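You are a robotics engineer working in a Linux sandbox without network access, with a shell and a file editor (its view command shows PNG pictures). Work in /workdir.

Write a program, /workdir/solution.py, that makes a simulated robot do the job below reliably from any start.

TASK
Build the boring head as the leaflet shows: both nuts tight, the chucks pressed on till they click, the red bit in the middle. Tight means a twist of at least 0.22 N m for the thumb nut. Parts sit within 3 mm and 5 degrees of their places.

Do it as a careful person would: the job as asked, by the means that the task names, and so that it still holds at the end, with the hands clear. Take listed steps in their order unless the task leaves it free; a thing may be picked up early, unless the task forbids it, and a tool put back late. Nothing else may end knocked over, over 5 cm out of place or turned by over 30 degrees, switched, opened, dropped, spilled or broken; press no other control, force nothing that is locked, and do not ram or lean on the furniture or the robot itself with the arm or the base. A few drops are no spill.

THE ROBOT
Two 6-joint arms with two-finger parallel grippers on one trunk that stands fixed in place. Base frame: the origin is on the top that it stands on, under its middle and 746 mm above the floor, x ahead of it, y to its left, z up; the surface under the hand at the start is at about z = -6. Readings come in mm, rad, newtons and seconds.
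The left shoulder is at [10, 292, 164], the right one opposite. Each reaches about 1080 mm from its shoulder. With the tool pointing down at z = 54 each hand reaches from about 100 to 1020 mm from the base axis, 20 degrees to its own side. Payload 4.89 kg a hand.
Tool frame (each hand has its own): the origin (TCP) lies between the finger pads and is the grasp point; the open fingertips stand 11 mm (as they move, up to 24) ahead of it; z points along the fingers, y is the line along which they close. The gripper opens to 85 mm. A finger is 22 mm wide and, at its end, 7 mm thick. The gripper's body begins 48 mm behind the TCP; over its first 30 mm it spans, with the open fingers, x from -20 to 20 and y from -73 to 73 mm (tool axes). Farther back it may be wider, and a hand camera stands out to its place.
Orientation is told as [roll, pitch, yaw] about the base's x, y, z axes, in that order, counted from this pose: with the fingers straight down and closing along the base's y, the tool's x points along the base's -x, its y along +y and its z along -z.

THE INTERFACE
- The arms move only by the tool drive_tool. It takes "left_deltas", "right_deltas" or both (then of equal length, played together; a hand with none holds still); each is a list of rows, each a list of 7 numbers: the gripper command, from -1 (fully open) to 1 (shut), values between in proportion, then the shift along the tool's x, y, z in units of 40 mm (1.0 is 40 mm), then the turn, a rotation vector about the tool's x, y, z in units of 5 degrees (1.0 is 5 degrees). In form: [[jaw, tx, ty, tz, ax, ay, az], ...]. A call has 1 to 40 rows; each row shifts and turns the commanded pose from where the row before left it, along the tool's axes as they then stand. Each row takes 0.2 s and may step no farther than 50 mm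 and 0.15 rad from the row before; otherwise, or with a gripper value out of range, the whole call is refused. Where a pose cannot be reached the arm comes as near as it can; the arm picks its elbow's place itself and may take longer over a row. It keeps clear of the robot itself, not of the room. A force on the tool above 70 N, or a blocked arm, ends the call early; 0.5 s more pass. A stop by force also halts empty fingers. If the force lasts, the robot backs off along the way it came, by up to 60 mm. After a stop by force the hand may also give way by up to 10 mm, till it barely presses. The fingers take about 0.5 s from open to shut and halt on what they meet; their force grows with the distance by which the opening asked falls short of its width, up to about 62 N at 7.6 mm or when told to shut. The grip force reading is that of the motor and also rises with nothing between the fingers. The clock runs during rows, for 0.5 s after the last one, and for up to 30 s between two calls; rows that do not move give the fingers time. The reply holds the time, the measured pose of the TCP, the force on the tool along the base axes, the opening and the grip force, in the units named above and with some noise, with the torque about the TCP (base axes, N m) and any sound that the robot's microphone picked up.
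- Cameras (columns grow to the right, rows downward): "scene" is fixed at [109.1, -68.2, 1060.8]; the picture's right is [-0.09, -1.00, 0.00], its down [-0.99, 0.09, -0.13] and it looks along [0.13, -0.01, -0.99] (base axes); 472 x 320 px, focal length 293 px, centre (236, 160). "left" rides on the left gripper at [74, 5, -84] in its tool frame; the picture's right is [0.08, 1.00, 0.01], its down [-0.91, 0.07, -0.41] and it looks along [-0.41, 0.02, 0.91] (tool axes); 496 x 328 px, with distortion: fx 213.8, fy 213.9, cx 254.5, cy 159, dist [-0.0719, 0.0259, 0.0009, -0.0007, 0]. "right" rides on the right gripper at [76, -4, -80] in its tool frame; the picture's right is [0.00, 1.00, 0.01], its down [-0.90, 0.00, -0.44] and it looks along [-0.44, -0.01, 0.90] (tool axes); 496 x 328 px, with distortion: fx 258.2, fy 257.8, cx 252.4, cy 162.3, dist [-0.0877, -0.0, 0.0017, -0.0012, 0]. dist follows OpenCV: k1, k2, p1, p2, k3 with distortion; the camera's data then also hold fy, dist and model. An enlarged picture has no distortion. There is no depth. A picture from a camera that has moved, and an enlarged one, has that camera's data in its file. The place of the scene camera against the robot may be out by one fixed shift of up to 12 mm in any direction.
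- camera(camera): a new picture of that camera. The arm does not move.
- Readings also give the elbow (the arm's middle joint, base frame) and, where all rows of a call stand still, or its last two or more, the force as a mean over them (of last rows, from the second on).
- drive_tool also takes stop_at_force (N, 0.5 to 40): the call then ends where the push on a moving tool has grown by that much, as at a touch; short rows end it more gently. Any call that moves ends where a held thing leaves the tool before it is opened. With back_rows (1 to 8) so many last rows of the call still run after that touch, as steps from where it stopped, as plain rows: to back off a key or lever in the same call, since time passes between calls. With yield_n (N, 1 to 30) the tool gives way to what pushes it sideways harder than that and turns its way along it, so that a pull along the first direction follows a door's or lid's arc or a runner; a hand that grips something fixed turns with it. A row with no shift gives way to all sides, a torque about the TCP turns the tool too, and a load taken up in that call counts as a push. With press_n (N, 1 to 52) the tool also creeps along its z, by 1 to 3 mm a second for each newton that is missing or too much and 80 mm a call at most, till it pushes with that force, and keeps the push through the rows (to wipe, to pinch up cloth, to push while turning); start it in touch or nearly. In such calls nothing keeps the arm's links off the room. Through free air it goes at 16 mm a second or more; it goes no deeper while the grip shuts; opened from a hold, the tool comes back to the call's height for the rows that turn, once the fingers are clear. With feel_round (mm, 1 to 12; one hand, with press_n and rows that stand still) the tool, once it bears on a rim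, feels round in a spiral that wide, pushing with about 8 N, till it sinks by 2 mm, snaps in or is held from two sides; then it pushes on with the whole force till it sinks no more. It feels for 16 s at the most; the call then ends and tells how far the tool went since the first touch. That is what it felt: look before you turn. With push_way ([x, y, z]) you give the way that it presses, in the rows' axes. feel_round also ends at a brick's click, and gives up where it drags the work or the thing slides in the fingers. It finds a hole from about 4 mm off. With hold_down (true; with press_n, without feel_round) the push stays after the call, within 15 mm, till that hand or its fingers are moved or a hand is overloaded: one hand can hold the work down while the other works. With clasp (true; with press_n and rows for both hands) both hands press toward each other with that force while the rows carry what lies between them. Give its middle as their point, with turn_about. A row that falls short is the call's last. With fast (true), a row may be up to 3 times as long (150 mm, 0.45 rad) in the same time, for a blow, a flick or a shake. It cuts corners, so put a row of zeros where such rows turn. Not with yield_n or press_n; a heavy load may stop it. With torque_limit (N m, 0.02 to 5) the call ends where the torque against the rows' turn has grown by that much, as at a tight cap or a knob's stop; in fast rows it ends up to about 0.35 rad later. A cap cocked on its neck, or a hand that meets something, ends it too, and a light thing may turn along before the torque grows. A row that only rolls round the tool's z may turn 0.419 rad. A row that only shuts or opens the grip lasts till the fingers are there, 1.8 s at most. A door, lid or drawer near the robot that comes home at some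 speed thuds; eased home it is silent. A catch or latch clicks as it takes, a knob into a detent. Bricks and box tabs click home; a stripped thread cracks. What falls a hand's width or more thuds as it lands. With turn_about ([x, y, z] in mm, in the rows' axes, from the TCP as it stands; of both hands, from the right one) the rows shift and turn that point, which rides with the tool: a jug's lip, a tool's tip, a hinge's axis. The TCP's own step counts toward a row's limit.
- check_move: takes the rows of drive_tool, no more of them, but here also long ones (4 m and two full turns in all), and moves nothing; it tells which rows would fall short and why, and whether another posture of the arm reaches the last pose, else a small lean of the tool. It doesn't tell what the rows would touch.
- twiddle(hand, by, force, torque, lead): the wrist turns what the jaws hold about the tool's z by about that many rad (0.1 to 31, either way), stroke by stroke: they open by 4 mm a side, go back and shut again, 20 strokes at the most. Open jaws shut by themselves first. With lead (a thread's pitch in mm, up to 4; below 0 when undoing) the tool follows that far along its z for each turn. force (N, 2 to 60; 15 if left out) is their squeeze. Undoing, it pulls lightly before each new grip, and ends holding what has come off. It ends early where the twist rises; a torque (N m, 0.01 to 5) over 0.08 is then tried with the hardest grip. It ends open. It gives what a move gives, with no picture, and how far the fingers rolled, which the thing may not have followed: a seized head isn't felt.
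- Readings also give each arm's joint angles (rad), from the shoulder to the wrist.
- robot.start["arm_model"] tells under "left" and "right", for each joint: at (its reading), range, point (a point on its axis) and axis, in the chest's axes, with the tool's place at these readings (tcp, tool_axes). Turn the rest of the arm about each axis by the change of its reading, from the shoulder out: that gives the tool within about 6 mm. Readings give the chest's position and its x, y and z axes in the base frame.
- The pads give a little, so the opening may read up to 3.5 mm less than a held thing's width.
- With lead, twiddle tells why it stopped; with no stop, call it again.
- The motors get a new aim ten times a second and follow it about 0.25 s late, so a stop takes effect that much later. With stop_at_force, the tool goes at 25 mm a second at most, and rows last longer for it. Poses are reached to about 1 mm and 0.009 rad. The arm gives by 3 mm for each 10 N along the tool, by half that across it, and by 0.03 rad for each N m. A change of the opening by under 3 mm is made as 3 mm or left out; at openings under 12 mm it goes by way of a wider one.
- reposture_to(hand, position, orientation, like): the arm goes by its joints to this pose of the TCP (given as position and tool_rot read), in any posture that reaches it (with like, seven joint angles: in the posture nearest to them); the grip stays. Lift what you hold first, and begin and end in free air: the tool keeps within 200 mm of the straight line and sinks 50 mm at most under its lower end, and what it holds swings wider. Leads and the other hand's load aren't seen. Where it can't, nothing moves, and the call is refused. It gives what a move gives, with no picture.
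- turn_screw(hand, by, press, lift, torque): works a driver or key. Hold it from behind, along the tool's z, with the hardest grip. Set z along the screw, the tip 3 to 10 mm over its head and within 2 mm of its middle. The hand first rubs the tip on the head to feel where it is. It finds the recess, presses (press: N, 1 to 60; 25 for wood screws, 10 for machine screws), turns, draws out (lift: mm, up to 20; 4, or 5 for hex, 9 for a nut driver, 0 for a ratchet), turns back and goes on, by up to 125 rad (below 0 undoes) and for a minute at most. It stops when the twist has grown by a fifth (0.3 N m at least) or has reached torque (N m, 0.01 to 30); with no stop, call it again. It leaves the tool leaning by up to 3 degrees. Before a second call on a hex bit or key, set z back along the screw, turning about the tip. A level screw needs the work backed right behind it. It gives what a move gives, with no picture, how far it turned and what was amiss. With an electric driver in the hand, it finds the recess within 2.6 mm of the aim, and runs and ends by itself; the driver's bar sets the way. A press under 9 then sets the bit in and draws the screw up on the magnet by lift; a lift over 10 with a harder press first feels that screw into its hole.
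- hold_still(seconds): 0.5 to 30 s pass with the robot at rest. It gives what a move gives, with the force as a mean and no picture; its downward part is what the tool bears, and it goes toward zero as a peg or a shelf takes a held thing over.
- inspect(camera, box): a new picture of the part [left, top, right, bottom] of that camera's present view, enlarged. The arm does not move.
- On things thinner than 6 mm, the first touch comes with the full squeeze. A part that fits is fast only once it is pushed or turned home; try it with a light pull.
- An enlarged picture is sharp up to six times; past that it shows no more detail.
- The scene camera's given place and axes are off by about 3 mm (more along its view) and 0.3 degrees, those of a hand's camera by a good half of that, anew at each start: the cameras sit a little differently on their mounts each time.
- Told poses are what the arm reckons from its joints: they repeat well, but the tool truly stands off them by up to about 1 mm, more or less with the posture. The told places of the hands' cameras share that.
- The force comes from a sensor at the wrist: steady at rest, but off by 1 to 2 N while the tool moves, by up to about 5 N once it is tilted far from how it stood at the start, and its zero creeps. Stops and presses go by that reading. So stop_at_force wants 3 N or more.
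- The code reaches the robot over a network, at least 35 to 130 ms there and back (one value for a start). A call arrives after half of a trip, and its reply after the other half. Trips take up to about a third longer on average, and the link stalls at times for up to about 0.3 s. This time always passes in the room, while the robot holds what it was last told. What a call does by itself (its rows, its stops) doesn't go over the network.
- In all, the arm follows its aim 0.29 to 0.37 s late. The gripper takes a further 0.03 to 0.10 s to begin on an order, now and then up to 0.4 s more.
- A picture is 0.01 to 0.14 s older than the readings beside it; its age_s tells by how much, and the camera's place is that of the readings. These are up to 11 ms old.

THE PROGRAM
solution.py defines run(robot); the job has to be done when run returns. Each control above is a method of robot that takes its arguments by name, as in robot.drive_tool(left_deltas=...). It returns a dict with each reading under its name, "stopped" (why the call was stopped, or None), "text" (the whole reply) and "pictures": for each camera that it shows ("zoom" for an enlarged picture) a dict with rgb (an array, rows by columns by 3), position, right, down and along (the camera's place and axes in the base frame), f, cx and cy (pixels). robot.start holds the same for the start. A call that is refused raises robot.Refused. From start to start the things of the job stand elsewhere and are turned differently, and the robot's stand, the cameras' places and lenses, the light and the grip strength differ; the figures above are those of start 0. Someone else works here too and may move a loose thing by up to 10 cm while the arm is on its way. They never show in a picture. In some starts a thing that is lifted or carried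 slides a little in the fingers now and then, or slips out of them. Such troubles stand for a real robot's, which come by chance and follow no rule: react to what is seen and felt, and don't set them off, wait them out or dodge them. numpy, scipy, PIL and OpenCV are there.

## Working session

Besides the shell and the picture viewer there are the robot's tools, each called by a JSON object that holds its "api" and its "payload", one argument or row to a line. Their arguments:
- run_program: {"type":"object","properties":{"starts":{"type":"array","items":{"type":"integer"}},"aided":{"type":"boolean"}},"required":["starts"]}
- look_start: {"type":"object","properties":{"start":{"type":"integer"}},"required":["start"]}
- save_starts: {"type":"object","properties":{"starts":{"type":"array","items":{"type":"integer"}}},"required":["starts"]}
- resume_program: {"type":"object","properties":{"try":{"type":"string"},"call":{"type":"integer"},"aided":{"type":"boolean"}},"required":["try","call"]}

Start 0 reads:
time_s: 0.0
left_position: [555.2, 81.2, 315.5]
left_tool_rot: [0.0, 0.0, 0.0]
left_ft_force: [0.0, 0.0, 0.0]
left_ft_torque: [0.0, 0.0, 0.0]
left_opening: 85.2
left_grip_force: 0.0
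left_joint angles: [0.375, 0.222, 0.0, 1.403, 1.625, 1.571, 0.375]
left_elbow: [144.0, 379.0, 579.1]
right_position: [537.2, -371.8, 320.5]
right_tool_rot: [0.0, 0.0, 0.0]
right_ft_force: [0.0, 0.0, 0.0]
right_ft_torque: [0.0, 0.0, 0.0]
right_opening: 85.2
right_grip_force: 0.1
right_joint angles: [-0.183, -0.073, 0.0, 1.709, 1.637, 1.571, -0.182]
right_elbow: [30.9, -408.0, 587.9]
chest position: [-0.0, -0.0, 164.0]
chest axes: [[1.0, 0.0001, 0.0], [-0.0001, 1.0, 0.0], [0.0, 0.0, 1.0]]
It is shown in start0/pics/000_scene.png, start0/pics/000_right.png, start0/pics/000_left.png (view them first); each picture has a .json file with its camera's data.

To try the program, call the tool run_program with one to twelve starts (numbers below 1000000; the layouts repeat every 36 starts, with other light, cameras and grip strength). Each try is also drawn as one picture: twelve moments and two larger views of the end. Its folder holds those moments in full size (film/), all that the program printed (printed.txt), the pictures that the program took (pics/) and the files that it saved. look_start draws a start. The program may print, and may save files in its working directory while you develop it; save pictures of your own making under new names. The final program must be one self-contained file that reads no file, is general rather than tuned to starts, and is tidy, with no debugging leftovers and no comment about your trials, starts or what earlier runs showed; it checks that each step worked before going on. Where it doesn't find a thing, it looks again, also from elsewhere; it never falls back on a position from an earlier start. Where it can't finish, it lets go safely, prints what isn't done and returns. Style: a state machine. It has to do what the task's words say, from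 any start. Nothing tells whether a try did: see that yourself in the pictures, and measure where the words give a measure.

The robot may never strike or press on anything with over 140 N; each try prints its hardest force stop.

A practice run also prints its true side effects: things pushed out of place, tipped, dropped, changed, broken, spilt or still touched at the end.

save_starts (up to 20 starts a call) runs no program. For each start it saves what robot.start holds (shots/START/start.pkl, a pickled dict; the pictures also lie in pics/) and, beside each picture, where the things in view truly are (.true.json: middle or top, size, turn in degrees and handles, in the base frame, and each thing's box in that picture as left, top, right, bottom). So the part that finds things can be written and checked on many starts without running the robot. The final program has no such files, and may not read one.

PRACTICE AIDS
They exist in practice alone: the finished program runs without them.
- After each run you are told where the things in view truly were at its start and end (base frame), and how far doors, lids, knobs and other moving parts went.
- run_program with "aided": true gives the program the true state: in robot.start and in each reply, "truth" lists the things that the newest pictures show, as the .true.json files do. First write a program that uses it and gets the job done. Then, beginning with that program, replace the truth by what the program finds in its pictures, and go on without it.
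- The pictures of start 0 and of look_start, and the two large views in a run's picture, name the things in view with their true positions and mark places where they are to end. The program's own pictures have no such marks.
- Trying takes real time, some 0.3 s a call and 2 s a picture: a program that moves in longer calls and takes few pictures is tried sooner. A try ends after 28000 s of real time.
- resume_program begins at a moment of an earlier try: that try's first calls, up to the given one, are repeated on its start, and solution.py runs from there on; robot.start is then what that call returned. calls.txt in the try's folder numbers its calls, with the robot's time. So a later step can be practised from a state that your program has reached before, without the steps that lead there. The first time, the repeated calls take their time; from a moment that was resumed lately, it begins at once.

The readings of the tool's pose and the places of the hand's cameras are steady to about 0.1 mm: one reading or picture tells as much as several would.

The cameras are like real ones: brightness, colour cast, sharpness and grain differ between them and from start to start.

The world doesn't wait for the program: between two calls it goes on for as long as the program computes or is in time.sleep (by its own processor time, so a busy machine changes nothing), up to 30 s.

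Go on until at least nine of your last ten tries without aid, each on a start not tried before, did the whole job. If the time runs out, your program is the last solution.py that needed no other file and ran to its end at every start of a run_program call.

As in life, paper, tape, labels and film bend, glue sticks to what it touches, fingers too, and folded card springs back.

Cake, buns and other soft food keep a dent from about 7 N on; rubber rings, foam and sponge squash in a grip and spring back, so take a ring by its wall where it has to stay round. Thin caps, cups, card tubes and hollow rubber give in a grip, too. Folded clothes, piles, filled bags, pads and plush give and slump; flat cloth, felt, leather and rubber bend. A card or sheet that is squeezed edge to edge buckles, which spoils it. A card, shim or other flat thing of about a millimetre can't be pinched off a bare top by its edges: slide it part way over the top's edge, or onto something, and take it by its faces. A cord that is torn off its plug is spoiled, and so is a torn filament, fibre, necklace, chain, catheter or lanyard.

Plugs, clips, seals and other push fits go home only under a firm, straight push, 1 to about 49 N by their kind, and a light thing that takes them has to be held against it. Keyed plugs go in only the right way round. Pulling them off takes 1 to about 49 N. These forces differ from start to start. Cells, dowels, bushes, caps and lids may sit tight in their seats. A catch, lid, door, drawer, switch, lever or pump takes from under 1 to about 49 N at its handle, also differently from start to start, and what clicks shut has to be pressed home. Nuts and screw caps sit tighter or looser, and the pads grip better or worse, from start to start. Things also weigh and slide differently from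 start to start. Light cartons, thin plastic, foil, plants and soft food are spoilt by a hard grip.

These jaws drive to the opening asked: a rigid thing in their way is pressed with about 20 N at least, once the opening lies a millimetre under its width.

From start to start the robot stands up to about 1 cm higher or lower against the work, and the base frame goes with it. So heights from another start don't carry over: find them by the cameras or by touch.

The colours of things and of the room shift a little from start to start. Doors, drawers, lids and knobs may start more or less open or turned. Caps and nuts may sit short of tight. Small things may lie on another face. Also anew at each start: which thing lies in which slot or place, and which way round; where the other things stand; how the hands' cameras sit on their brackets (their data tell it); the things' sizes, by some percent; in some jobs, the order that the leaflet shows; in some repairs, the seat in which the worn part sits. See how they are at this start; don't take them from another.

```bash
cd /workdir; ls -laR . | head -50; cat start0/pics/*.json; nproc; python3 -c "import cv2,scipy,numpy;print(cv2.__version__,scipy.__version__,numpy.__version__)"
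```

```text
.:
total 16
drwxr-xr-x  4 agent agent 4096 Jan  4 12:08 .
drwxr-xr-x 22 root  root  4096 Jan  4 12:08 ..
drwxr-xr-x  2 agent agent 4096 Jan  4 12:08 pics
drwxr-xr-x  3 agent agent 4096 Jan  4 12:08 start0

./pics:
total 8
drwxr-xr-x 2 agent agent 4096 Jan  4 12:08 .
drwxr-xr-x 4 agent agent 4096 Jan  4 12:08 ..

./start0:
total 12
drwxr-xr-x 3 agent agent 4096 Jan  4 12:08 .
drwxr-xr-x 4 agent agent 4096 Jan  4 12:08 ..
drwxr-xr-x 2 agent agent 4096 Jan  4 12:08 pics

./start0/pics:
total 736
drwxr-xr-x 2 agent agent   4096 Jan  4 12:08 .
drwxr-xr-x 3 agent agent   4096 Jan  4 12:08 ..
-rw-r--r-- 1 agent agent    274 Jan  1  1970 000_left.json
-rw-r--r-- 1 agent agent 228731 Jan  1  1970 000_left.png
-rw-r--r-- 1 agent agent    274 Jan  1  1970 000_right.json
-rw-r--r-- 1 agent agent 261788 Jan  1  1970 000_right.png
-rw-r--r-- 1 agent agent    196 Jan  1  1970 000_scene.json
-rw-r--r-- 1 agent agent 239231 Jan  1  1970 000_scene.png
{"position": [480.4, 85.8, 398.8], "right": [-0.0757, 0.9971, -0.0109], "down": [0.9115, 0.0735, 0.4048], "along": [0.4044, 0.0207, -0.9144], "f": 213.8, "cx": 254.5, "cy": 159.0, "fy": 213.9, "dist": [-0.0719, 0.0259, 0.0009, -0.0007, 0], "model": "radial", "age_s": 0.025}{"position": [460.8, -377.3, 400.3], "right": [0.0034, 0.9999, -0.0125], "down": [0.8992, 0.0024, 0.4374], "along": [0.4374, -0.0127, -0.8991], "f": 258.2, "cx": 252.4, "cy": 162.3, "fy": 257.8, "dist": [-0.0877, -0.0, 0.0017, -0.0012, 0], "model": "radial", "age_s": 0.042}{"position": [109.1, -68.2, 1060.8], "right": [-0.0922, -0.9957, 0.0], "down": [-0.9869, 0.0914, -0.133], "along": [0.1324, -0.0123, -0.9911], "f": 293.1, "cx": 236.0, "cy": 160.0, "age_s": 0.058}2
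4.12.0 1.16.1 2.3.5
```

View /workdir/start0/pics/000_scene.png

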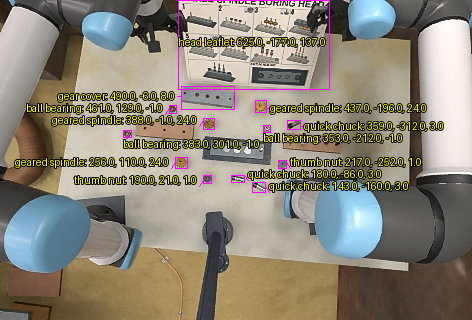

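View /workdir/start0/pics/000_right.png

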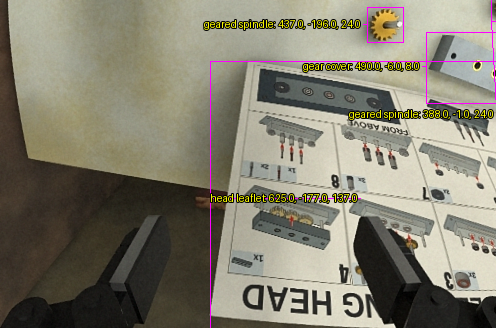

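View /workdir/start0/pics/000_left.png

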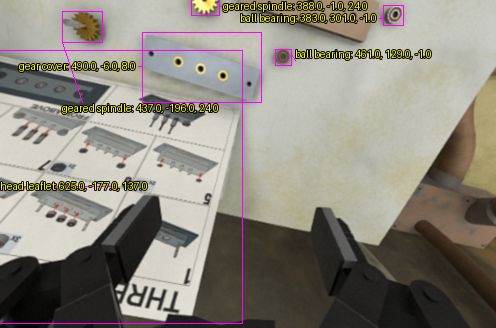

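{"api": "save_starts", "payload": {
  "starts": [0,1,2,3,4,5,6,7,8,9,10,11,12,13,14,15,16,17,18,19]
}}

```text
shots/0: start.pkl, pics/000_scene.true.json, pics/000_right.true.json, pics/000_left.true.json
shots/1: start.pkl, pics/000_scene.true.json, pics/000_right.true.json, pics/000_left.true.json
shots/2: start.pkl, pics/000_scene.true.json, pics/000_right.true.json, pics/000_left.true.json
shots/3: start.pkl, pics/000_scene.true.json, pics/000_right.true.json, pics/000_left.true.json
shots/4: start.pkl, pics/000_scene.true.json, pics/000_right.true.json, pics/000_left.true.json
shots/5: start.pkl, pics/000_scene.true.json, pics/000_right.true.json, pics/000_left.true.json
shots/6: start.pkl, pics/000_scene.true.json, pics/000_right.true.json, pics/000_left.true.json
shots/7: start.pkl, pics/000_scene.true.json, pics/000_right.true.json, pics/000_left.true.json
shots/8: start.pkl, pics/000_scene.true.json, pics/000_right.true.json, pics/000_left.true.json
shots/9: start.pkl, pics/000_scene.true.json, pics/000_right.true.json, pics/000_left.true.json
shots/10: start.pkl, pics/000_scene.true.json, pics/000_right.true.json, pics/000_left.true.json
shots/11: start.pkl, pics/000_scene.true.json, pics/000_right.true.json, pics/000_left.true.json
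shots/12: start.pkl, pics/000_scene.true.json, pics/000_right.true.json, pics/000_left.true.json
shots/13: start.pkl, pics/000_scene.true.json, pics/000_right.true.json, pics/000_left.true.json
shots/14: start.pkl, pics/000_scene.true.json, pics/000_right.true.json, pics/000_left.true.json
shots/15: start.pkl, pics/000_scene.true.json, pics/000_right.true.json, pics/000_left.true.json
shots/16: start.pkl, pics/000_scene.true.json, pics/000_right.true.json, pics/000_left.true.json
shots/17: start.pkl, pics/000_scene.true.json, pics/000_right.true.json, pics/000_left.true.json
shots/18: start.pkl, pics/000_scene.true.json, pics/000_right.true.json, pics/000_left.true.json
shots/19: start.pkl, pics/000_scene.true.json, pics/000_right.true.json, pics/000_left.true.json
```

```bash
cd /workdir; cat > solution.py <<'E'
import pickle
def run(robot):
    s=robot.start
    print({k:v for k,v in s.items() if k!='pictures'})
    for box in ([175,0,335,95],[175,0,255,50],[250,0,335,50],[175,40,255,95],[250,40,335,95],[120,80,220,150],[200,80,310,150],[170,130,250,195],[225,135,305,200]):
        r=robot.inspect(camera='scene',box=box)
        print(r['text'], {k:(v.shape if k=='rgb' else v) for k,v in r['pictures']['zoom'].items()})
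    r=robot.inspect(camera='right',box=[210,50,496,200])
    r=robot.inspect(camera='right',box=[210,160,496,328])
    r=robot.inspect(camera='left',box=[0,40,250,190])
    r=robot.inspect(camera='left',box=[0,130,250,300])
E
```

```text
(no output)
```

{"api": "run_program", "payload": {
  "starts": [0],
  "aided": true
}}

```text
start 0: the program ran to its end; ended at 2 s after 13 calls; force stops 0; side effects: none; picture: runs/002_start0/film.png
truly, at the start (base frame, mm): ball bearing middle [461.0, 129.0, -1.0], turned -87.0 degrees; geared spindle middle [256.0, 110.0, 24.0], turned 139.0 degrees; ball bearing middle [353.0, -212.0, -1.0], turned 156.0 degrees; geared spindle middle [388.0, -1.0, 24.0], turned -2.0 degrees; ball bearing middle [383.0, 301.0, -1.0], turned -122.0 degrees; geared spindle middle [437.0, -196.0, 24.0], turned 36.0 degrees; gear cover middle [490.0, -6.0, 8.0], turned 77.0 degrees; quick chuck middle [143.0, -160.0, 3.0], turned -123.0 degrees; quick chuck middle [180.0, -86.0, 3.0], turned -108.0 degrees; quick chuck middle [359.0, -312.0, 3.0], turned -71.0 degrees; thumb nut middle [190.0, 21.0, 1.0], turned -137.0 degrees; thumb nut middle [217.0, -252.0, 1.0], turned -1.0 degrees; head leaflet middle [625.0, -177.0, 137.0], turned -99.0 degrees
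truly, at the end (base frame, mm): ball bearing middle [461.0, 129.0, -1.0], turned -87.0 degrees; geared spindle middle [256.0, 110.0, 24.0], turned 139.0 degrees; ball bearing middle [353.0, -212.0, -1.0], turned 156.0 degrees; geared spindle middle [388.0, -1.0, 24.0], turned -2.0 degrees; ball bearing middle [383.0, 301.0, -1.0], turned -122.0 degrees; geared spindle middle [437.0, -196.0, 24.0], turned 36.0 degrees; gear cover middle [490.0, -6.0, 8.0], turned 77.0 degrees; quick chuck middle [143.0, -160.0, 3.0], turned -123.0 degrees; quick chuck middle [180.0, -86.0, 3.0], turned -108.0 degrees; quick chuck middle [359.0, -312.0, 3.0], turned -71.0 degrees; thumb nut middle [190.0, 21.0, 1.0], turned -137.0 degrees; thumb nut middle [217.0, -252.0, 1.0], turned -1.0 degrees; head leaflet middle [625.0, -177.0, 137.0], turned -99.0 degrees
, 'f': 864.7, 'cx': 179.9, 'cy': 472.0, 'age_s': 0.071, 'rgb': (320, 472, 3)}
5.90 times; it has an f, cx and cy of its own {'position': array([ 109.1,  -68.2, 1060.8]), 'right': array([-0.0922, -0.9957,  0.    ]), 'down': array([-0.9869,  0.0914, -0.133 ]), 'along': array([ 0.1324, -0.0123, -0.9911]), 'f': 1729.4, 'cx': 359.9, 'cy': 944.0, 'age_s': 0.047, 'rgb': (320, 472, 3)}
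5.55 times; it has an f, cx and cy of its own {'position': array([ 109.1,  -68.2, 1060.8]), 'right': array([-0.0922, -0.9957,  0.    ]), 'down': array([-0.9869,  0.0914, -0.133 ]), 'along': array([ 0.1324, -0.0123, -0.9911]), 'f': 1627.6, 'cx': -77.7, 'cy': 888.5, 'age_s': 0.08, 'rgb': (320, 472, 3)}
5.82 times; it has an f, cx and cy of its own {'position': array([ 109.1,  -68.2, 1060.8]), 'right': array([-0.0922, -0.9957,  0.    ]), 'down': array([-0.9869,  0.0914, -0.133 ]), 'along': array([ 0.1324, -0.0123, -0.9911]), 'f': 1705.4, 'cx': 358.2, 'cy': 698.2, 'age_s': 0.076, 'rgb': (320, 472, 3)}
5.55 times; it has an f, cx and cy of its own {'position': array([ 109.1,  -68.2, 1060.8]), 'right': array([-0.0922, -0.9957,  0.    ]), 'down': array([-0.9869,  0.0914, -0.133 ]), 'along': array([ 0.1324, -0.0123, -0.9911]), 'f': 1627.6, 'cx': -77.7, 'cy': 673.6, 'age_s': 0.062, 'rgb': (320, 472, 3)}
4.57 times; it has an f, cx and cy of its own {'position': array([ 109.1,  -68.2, 1060.8]), 'right': array([-0.0922, -0.9957,  0.    ]), 'down': array([-0.9869,  0.0914, -0.133 ]), 'along': array([ 0.1324, -0.0123, -0.9911]), 'f': 1339.9, 'cx': 537.7, 'cy': 365.7, 'age_s': 0.105, 'rgb': (320, 472, 3)}
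4.29 times; it has an f, cx and cy of its own {'position': array([ 109.1,  -68.2, 1060.8]), 'right': array([-0.0922, -0.9957,  0.    ]), 'down': array([-0.9869,  0.0914, -0.133 ]), 'along': array([ 0.1324, -0.0123, -0.9911]), 'f': 1257.7, 'cx': 154.5, 'cy': 353.1, 'age_s': 0.082, 'rgb': (320, 472, 3)}
4.92 times; it has an f, cx and cy of its own {'position': array([ 109.1,  -68.2, 1060.8]), 'right': array([-0.0922, -0.9957,  0.    ]), 'down': array([-0.9869,  0.0914, -0.133 ]), 'along': array([ 0.1324, -0.0123, -0.9911]), 'f': 1443.0, 'cx': 364.0, 'cy': 147.7, 'age_s': 0.058, 'rgb': (320, 472, 3)}
4.92 times; it has an f, cx and cy of its own {'position': array([ 109.1,  -68.2, 1060.8]), 'right': array([-0.0922, -0.9957,  0.    ]), 'down': array([-0.9869,  0.0914, -0.133 ]), 'along': array([ 0.1324, -0.0123, -0.9911]), 'f': 1443.0, 'cx': 93.2, 'cy': 123.1, 'age_s': 0.044, 'rgb': (320, 472, 3)}
```

```bash
cd /workdir; ls -R runs/002_start0; cat runs/002_start0/printed.txt | head -c 7000; echo; cat shots/0/pics/000_scene.true.json; cat runs/002_start0/calls.txt
```

```text
runs/002_start0:
calls.txt
film
film.png
pics
printed.txt
solution.py

runs/002_start0/film:
00_0s.png
01_0s.png
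02_0s.png
03_0s.png
04_0s.png
05_0s.png
06_2s.png
07_2s.png
08_2s.png
09_2s.png
10_2s.png
11_2s.png

runs/002_start0/pics:
000_left.json
000_left.png
000_right.json
000_right.png
000_scene.json
000_scene.png
001_zoom.json
001_zoom.png
002_zoom.json
002_zoom.png
003_zoom.json
003_zoom.png
004_zoom.json
004_zoom.png
005_zoom.json
005_zoom.png
006_zoom.json
006_zoom.png
007_zoom.json
007_zoom.png
008_zoom.json
008_zoom.png
009_zoom.json
009_zoom.png
010_zoom.json
010_zoom.png
011_zoom.json
011_zoom.png
012_zoom.json
012_zoom.png
013_zoom.json
013_zoom.png
{'stopped': None, 'text': 'time_s: 0.0\nleft_position: [555.2, 81.2, 315.5]\nleft_tool_rot: [0.0, 0.0, 0.0]\nleft_ft_force: [0.0, 0.0, 0.0]\nleft_ft_torque: [0.0, 0.0, 0.0]\nleft_opening: 85.2\nleft_grip_force: 0.0\nleft_joint angles: [0.375, 0.222, 0.0, 1.403, 1.625, 1.571, 0.375]\nleft_elbow: [144.0, 379.0, 579.1]\nright_position: [537.2, -371.8, 320.5]\nright_tool_rot: [0.0, 0.0, 0.0]\nright_ft_force: [0.0, 0.0, 0.0]\nright_ft_torque: [0.0, 0.0, 0.0]\nright_opening: 85.2\nright_grip_force: 0.1\nright_joint angles: [-0.183, -0.073, 0.0, 1.709, 1.637, 1.571, -0.182]\nright_elbow: [30.9, -408.0, 587.9]\nchest position: [-0.0, -0.0, 164.0]\nchest axes: [[1.0, 0.0001, 0.0], [-0.0001, 1.0, 0.0], [0.0, 0.0, 1.0]]', 'time_s': 0.0, 'left_position': [555.2, 81.2, 315.5], 'left_tool_rot': [0.0, 0.0, 0.0], 'left_ft_force': [0.0, 0.0, 0.0], 'left_ft_torque': [0.0, 0.0, 0.0], 'left_opening': 85.2, 'left_grip_force': 0.0, 'left_joint angles': [0.375, 0.222, 0.0, 1.403, 1.625, 1.571, 0.375], 'left_elbow': [144.0, 379.0, 579.1], 'right_position': [537.2, -371.8, 320.5], 'right_tool_rot': [0.0, 0.0, 0.0], 'right_ft_force': [0.0, 0.0, 0.0], 'right_ft_torque': [0.0, 0.0, 0.0], 'right_opening': 85.2, 'right_grip_force': 0.1, 'right_joint angles':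 [-0.183, -0.073, 0.0, 1.709, 1.637, 1.571, -0.182], 'right_elbow': [30.9, -408.0, 587.9], 'chest position': [-0.0, -0.0, 164.0], 'chest axes': [[1.0, 0.0001, 0.0], [-0.0001, 1.0, 0.0], [0.0, 0.0, 1.0]], 'truth': [{'name': 'ball bearing', 'centre': [461.0, 129.0, -1.0], 'size': [25.0, 25.0, 11.0], 'yaw': -87.0, 'tilt': 0, 'foot_top_z': [-6.0, 5.0]}, {'name': 'geared spindle', 'centre': [256.0, 110.0, 24.0], 'size': [42.0, 42.0, 60.0], 'yaw': 139.0, 'tilt': 0, 'foot_top_z': [-6.0, 53.0]}, {'name': 'ball bearing', 'centre': [353.0, -212.0, -1.0], 'size': [25.0, 25.0, 11.0], 'yaw': 156.0, 'tilt': 0, 'foot_top_z': [-6.0, 5.0]}, {'name': 'geared spindle', 'centre': [388.0, -1.0, 24.0], 'size': [42.0, 42.0, 60.0], 'yaw': -2.0, 'tilt': 0, 'foot_top_z': [-6.0, 53.0]}, {'name': 'ball bearing', 'centre': [383.0, 301.0, -1.0], 'size': [25.0, 25.0, 11.0], 'yaw': -122.0, 'tilt': 0, 'foot_top_z': [-6.0, 5.0]}, {'name': 'geared spindle', 'centre': [437.0, -196.0, 24.0], 'size': [42.0, 42.0, 60.0], 'yaw': 36.0, 'tilt': 0, 'foot_top_z': [-6.0, 53.0]}, {'name': 'gear cover', 'centre': [490.0, -6.0, 8.0], 'size': [190.0, 53.0, 28.0], 'yaw': 77.0, 'tilt': 0, 'foot_top_z': [-6.0, 22.0]}, {'name': 'quick chuck', 'centre': [143.0, -160.0, 3.0], 'size': [20.0, 20.0, 44.0], 'yaw': -123.0, 'tilt': 93, 'foot_top_z': [-8.0, 14.0]}, {'name': 'quick chuck', 'centre': [180.0, -86.0, 3.0], 'size': [20.0, 20.0, 44.0], 'yaw': -108.0, 'tilt': 93, 'foot_top_z': [-8.0, 14.0]}, {'name': 'quick chuck', 'centre': [359.0, -312.0, 3.0], 'size': [20.0, 20.0, 44.0], 'yaw': -71.0, 'tilt': 93, 'foot_top_z': [-8.0, 14.0]}, {'name': 'thumb nut', 'centre': [190.0, 21.0, 1.0], 'size': [28.0, 28.0, 15.0], 'yaw': -137.0, 'tilt': 0, 'foot_top_z': [-6.0, 9.0]}, {'name': 'thumb nut', 'centre': [217.0, -252.0, 1.0], 'size': [28.0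, 28.0, 15.0], 'yaw': -1.0, 'tilt': 0, 'foot_top_z': [-6.0, 9.0]}, {'name': 'head leaflet', 'centre': [625.0, -177.0, 137.0], 'size': [453.0, 208.0, 286.0], 'yaw': -99.0, 'tilt': 0, 'foot_top_z': [-6.0, 280.0]}], 'arm_model': {'left': {'at': [0.37507, 0.22131, 0.0, 1.40342, 1.6249, 1.5708, 0.37455], 'range': [[-2.96706, 2.96706], [-1.65806, 1.95477], [0.0, 0.0], [0.03491, 2.86234], [-1.15192, 4.76475], [-2.96706, 2.96706], [-3.05433, 3.05433]], 'point': [[60.0, 420.0, 0.0], [9.5, 291.6, 0.0], [9.5, 291.6, 0.0], [144.3, 379.3, 414.7], [508.5, 235.9, 393.5], [462.0, 117.8, 393.5], [555.1, 81.1, 293.5]], 'axis': [[0.0, 0.0, -1.0], [0.3663, 0.9305, 0.0], [0.0, 0.0, 0.0], [0.3663, 0.9305, 0.0], [-0.3663, -0.9305, 0.0], [0.9305, -0.3663, 0.0002], [-0.0002, 0.0, 1.0]], 'slides': [False, False, False, False, False, False, False], 'tcp': [555.1, 81.1, 151.5], 'tool_axes': [[-1.0, 0.0005, -0.0002], [0.0005, 1.0, 0.0], [0.0002, 0.0, -1.0]]}, 'right': {'at': [-0.18309, -0.07243, 0.0, 1.70815, 1.63642, 1.5701, -0.18221], 'range': [[-2.96706, 2.96706], [-1.65806, 1.95477], [0.0, 0.0], [0.03491, 2.86234], [-1.15192, 4.76475], [-2.96706, 2.96706], [-3.05433, 3.05433]], 'point': [[60.0, -420.0, 0.0], [85.1, -284.3, 0.0], [85.1, -284.3, 0.0], [31.0, -407.5, 423.9], [415.6, -478.7, 398.5], [438.8, -353.9, 398.5], [537.2, -372.0, 298.6]], 'axis': [[0.0, 0.0, 1.0], [0.1821, 0.9833, 0.0], [0.0, 0.0, 0.0], [0.1821, 0.9833, 0.0], [-0.1821, -0.9833, 0.0], [-0.9833, 0.1821, -0.0006], [0.0007, 0.0005, -1.0]], 'slides': [False, False, False, False, False, False, False], 'tcp': [537.3, -371.9, 156.5], 'tool_axes': [[-1.0, 0.0009, -0.0007], [0.0009, 1.0, 0.0005], [0.0007, 0.0005, -1.0]]}}}
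2.95 times; it has an f, cx and cy of its own {'position': array([ 109.1,  -68.2, 1060.8]), 'right': array([-0.0922, -0.9957,  0.    ]), 'down': array([-0.9869,  0.0914, -0.133 ]), 'along': array([ 0.1324, -0.0123, -0.9911]), 'f': 864.7, 'cx': 179.9, 'cy': 472.0, 'age_s': 0.071, 'rgb': (320, 472, 3)}
5.90 times; it has an f, cx and cy of its own {'position': array([ 109.1,  -68.2, 1060.8]), 'right': array([-0.0922, -0.9957,  0.    ]), 'down': array([-0.9869,  0.0914, -0.133 ]), 'along': array([ 0.1324, -0.0123, -0.9911]), 'f': 1729.4, 'cx': 359.9, 'cy': 944.0, 'age_s': 0.047, 'rgb': (320, 472, 3)}
5.55 times; it has an f, cx and cy of its own {'position': array([ 109.1,  -68.2, 1060.8]), 'right': array([-0.0922, -0.9957,  0.    ]), 'down': array([-0.9869,  0.0914, -0.133 ]), 'along': array([ 0.1324, -0.0123, -0.9911]), 'f': 1627.6, 'cx': -77.7, 'cy': 888.5, 'age_s': 0.08, 'rgb': (320, 472, 3)}
5.82 times; it has an f, cx and cy of its own {'position': array([ 109.1,  -68.2, 1060.8]), 'right': array([-0.0922, -0.9957,  0.    ]), 'down': array([-0.9869,  0.0914, -0.133 ]), 'along': array([ 0.1324, -0.0123, -0.9911]), 'f': 1705.4, 'cx': 358.2, 'cy': 698.2, 'age_s': 0.076, 'rgb': (320, 472, 3)}
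5.55 times; it has an f, cx and cy of its own {'position': array([ 109.1,  -68.2, 1060.8]), 'right': array([-0.0922, -0.9957,  0.    ]), 'down': array([-0.9869,  0.0914, -0.133 ]), 'along': array([ 0.1324, -0.0123, -0.9911]), 'f': 1627.6, 'cx': -77.7, 'cy': 673.6, 'age_s': 0.062, 'rgb': (320, 472, 3)}
4.57 times; it has an f, cx and cy of its own {'position': array([ 109.1,  -68.2, 1060.8]), 'right': array([-0.0922, -0.9957,  0.    ]), 'down': array([-0.9869,  0.0914, -0.133 ]), 'along': array([ 0.1324, -0.0123, -0.9911]), 'f': 1339.9, 'cx': 537.7, 'cy': 365.7, 'age_s': 0.105, 'rgb': (320, 472, 3)}
4.29 times; it has an f, cx and cy of its own {'position': array([ 109.1,  -68.2, 1060.8]), 'right': array([-0.0922, -0.9957,  0.    ]), 'down': array([-0.9869,  0.0914, -0.133 ]), 'along': array([ 0.1324, -0.0123, -0.9911]), 'f': 1257.7, 'cx': 154.5, 'cy': 353.1, 'age_s': 0.082, 'rgb': (320, 472, 3)}
4.92 times; it has an f, cx and cy of its own {'position': array([ 109.1,  -68.2, 1060.8]), 'right': array([-0.0922, -0.9957,  0.    ]), 'd
{"time_s": 0.0, "things": [{"name": "ball bearing", "centre": [461.0, 129.0, -1.0], "size": [25.0, 25.0, 11.0], "yaw": -87.0, "tilt": 0, "foot_top_z": [-6.0, 5.0], "box": [169, 105, 176, 113]}, {"name": "geared spindle", "centre": [256.0, 110.0, 24.0], "size": [42.0, 42.0, 60.0], "yaw": 139.0, "tilt": 0, "foot_top_z": [-6.0, 53.0], "box": [175, 157, 187, 168]}, {"name": "ball bearing", "centre": [353.0, -212.0, -1.0], "size": [25.0, 25.0, 11.0], "yaw": 156.0, "tilt": 0, "foot_top_z": [-6.0, 5.0], "box": [263, 125, 270, 132]}, {"name": "geared spindle", "centre": [388.0, -1.0, 24.0], "size": [42.0, 42.0, 60.0], "yaw": -2.0, "tilt": 0, "foot_top_z": [-6.0, 53.0], "box": [203, 118, 214, 129]}, {"name": "ball bearing", "centre": [383.0, 301.0, -1.0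], "size": [25.0, 25.0, 11.0], "yaw": -122.0, "tilt": 0, "foot_top_z": [-6.0, 5.0], "box": [123, 130, 131, 137]}, {"name": "geared spindle", "centre": [437.0, -196.0, 24.0], "size": [42.0, 42.0, 60.0], "yaw": 36.0, "tilt": 0, "foot_top_z": [-6.0, 53.0], "box": [255, 100, 266, 112]}, {"name": "gear cover", "centre": [490.0, -6.0, 8.0], "size": [190.0, 53.0, 28.0], "yaw": 77.0, "tilt": 0, "foot_top_z": [-6.0, 22.0], "box": [181, 86, 234, 109]}, {"name": "quick chuck", "centre": [143.0, -160.0, 3.0], "size": [20.0, 20.0, 44.0], "yaw": -123.0, "tilt": 93, "foot_top_z": [-8.0, 14.0], "box": [252, 182, 265, 192]}, {"name": "quick chuck", "centre": [180.0, -86.0, 3.0], "size": [20.0, 20.0, 44.0], "yaw": -108.0, "tilt": 93, "foot_top_z": [-8.0, 14.0], "box": [231, 175, 244, 182]}, {"name": "quick chuck", "centre": [359.0, -312.0, 3.0], "size": [20.0, 20.0, 44.0], "yaw": -71.0, "tilt": 93, "foot_top_z": [-8.0, 14.0], "box": [287, 120, 300, 129]}, {"name": "thumb nut", "centre": [190.0, 21.0, 1.0], "size": [28.0, 28.0, 15.0], "yaw": -137.0, "tilt": 0, "foot_top_z": [-6.0, 9.0], "box": [203, 175, 211, 183]}, {"name": "thumb nut", "centre": [217.0, -252.0, 1.0], "size": [28.0, 28.0, 15.0], "yaw": -1.0, "tilt": 0, "foot_top_z": [-6.0, 9.0], "box": [278, 160, 286, 168]}, {"name": "head leaflet", "centre": [625.0, -177.0, 137.0], "size": [453.0, 208.0, 286.0], "yaw": -99.0, "tilt": 0, "foot_top_z": [-6.0, 280.0], "box": [178, 0, 329, 89]}]}1 0.1 s inspect
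2 0.2 s inspect
3 0.3 s inspect
4 0.4 s inspect
5 0.5 s inspect
6 0.7 s inspect
7 0.8 s inspect
8 0.9 s inspect
9 1.0 s inspect
10 1.1 s inspect
11 1.2 s inspect
12 1.3 s inspect
13 1.4 s inspect
```

View /workdir/runs/002_start0/film.png

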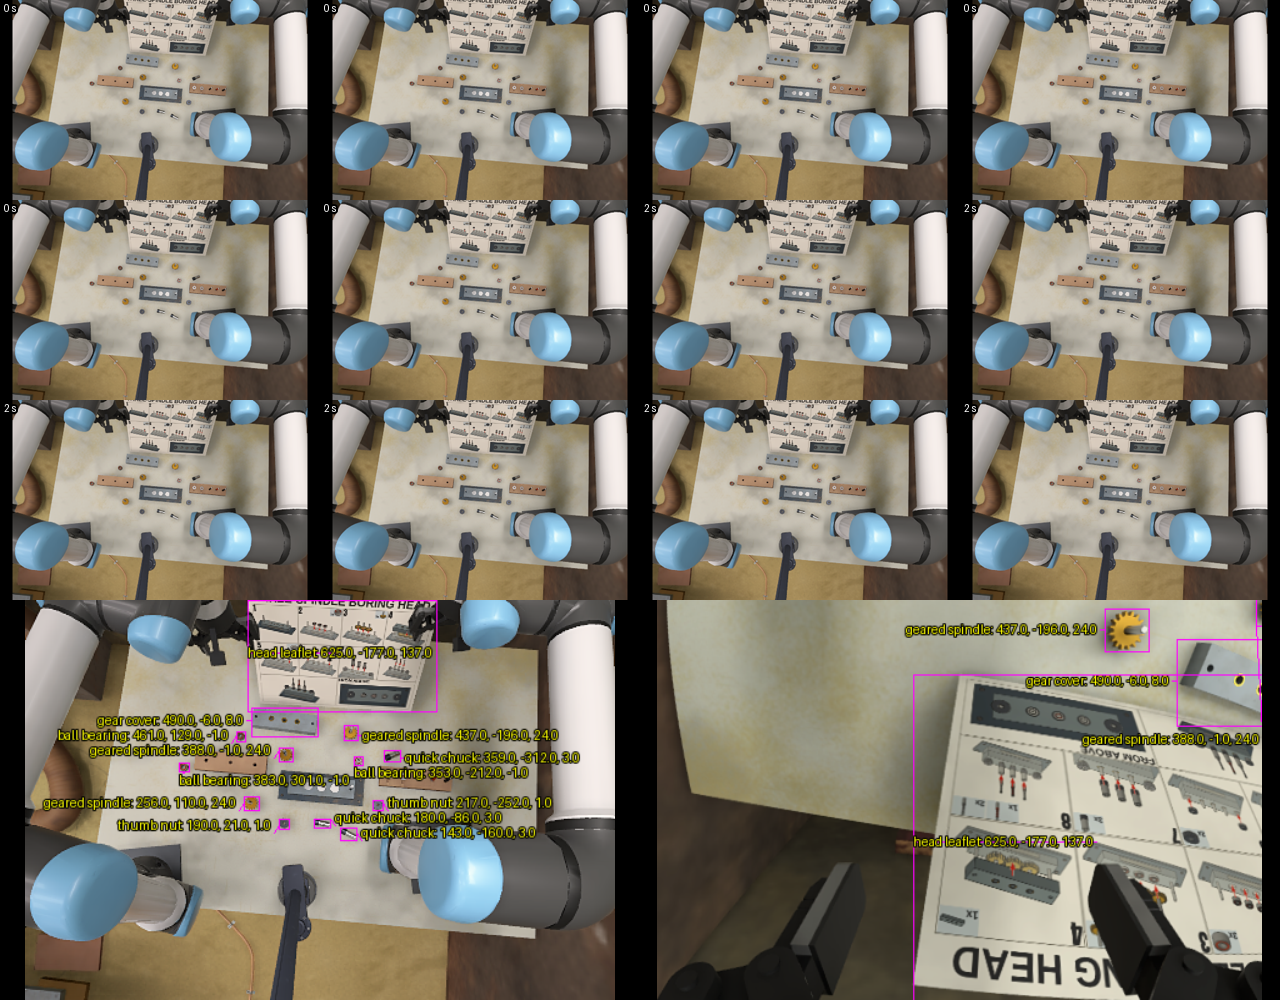

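```bash
cd /workdir; mkdir -p tools out; cat > tools/mont.py <<'E'
import sys,cv2,numpy as np
def mont(files,out,cols=3,scale=1.0,label=True):
    ims=[cv2.imread(f) if isinstance(f,str) else f for f in files]
    ims=[cv2.resize(i,None,fx=scale,fy=scale,interpolation=cv2.INTER_CUBIC if scale>1 else cv2.INTER_AREA) for i in ims]
    h=max(i.shape[0] for i in ims);w=max(i.shape[1] for i in ims)
    rows=(len(ims)+cols-1)//cols
    M=np.zeros((rows*h,cols*w,3),np.uint8)
    for k,i in enumerate(ims):
        if label and isinstance(files[k],str): cv2.putText(i,'/'.join(files[k].split('/')[-3:]).replace('/pics',''),(3,12),0,0.4,(0,255,255),1)
        M[k//cols*h:k//cols*h+i.shape[0],k%cols*w:k%cols*w+i.shape[1]]=i
    cv2.imwrite(out,M)
if __name__=='__main__':
    mont(sys.argv[4:],sys.argv[1],int(sys.argv[2]),float(sys.argv[3]))
E
P=runs/002_start0/pics; python3 tools/mont.py out/a.png 2 1.6 $P/00[2-5]_zoom.png;  python3 tools/mont.py out/b.png 2 1.6 $P/00[6-9]_zoom.png; python3 tools/mont.py out/c.png 2 1.5 $P/01?_zoom.png; python3 -c "
import cv2;cv2.imwrite('out/c.png',cv2.imread('out/c.png')[::-1,::-1])"
```

```text
(no output)
```

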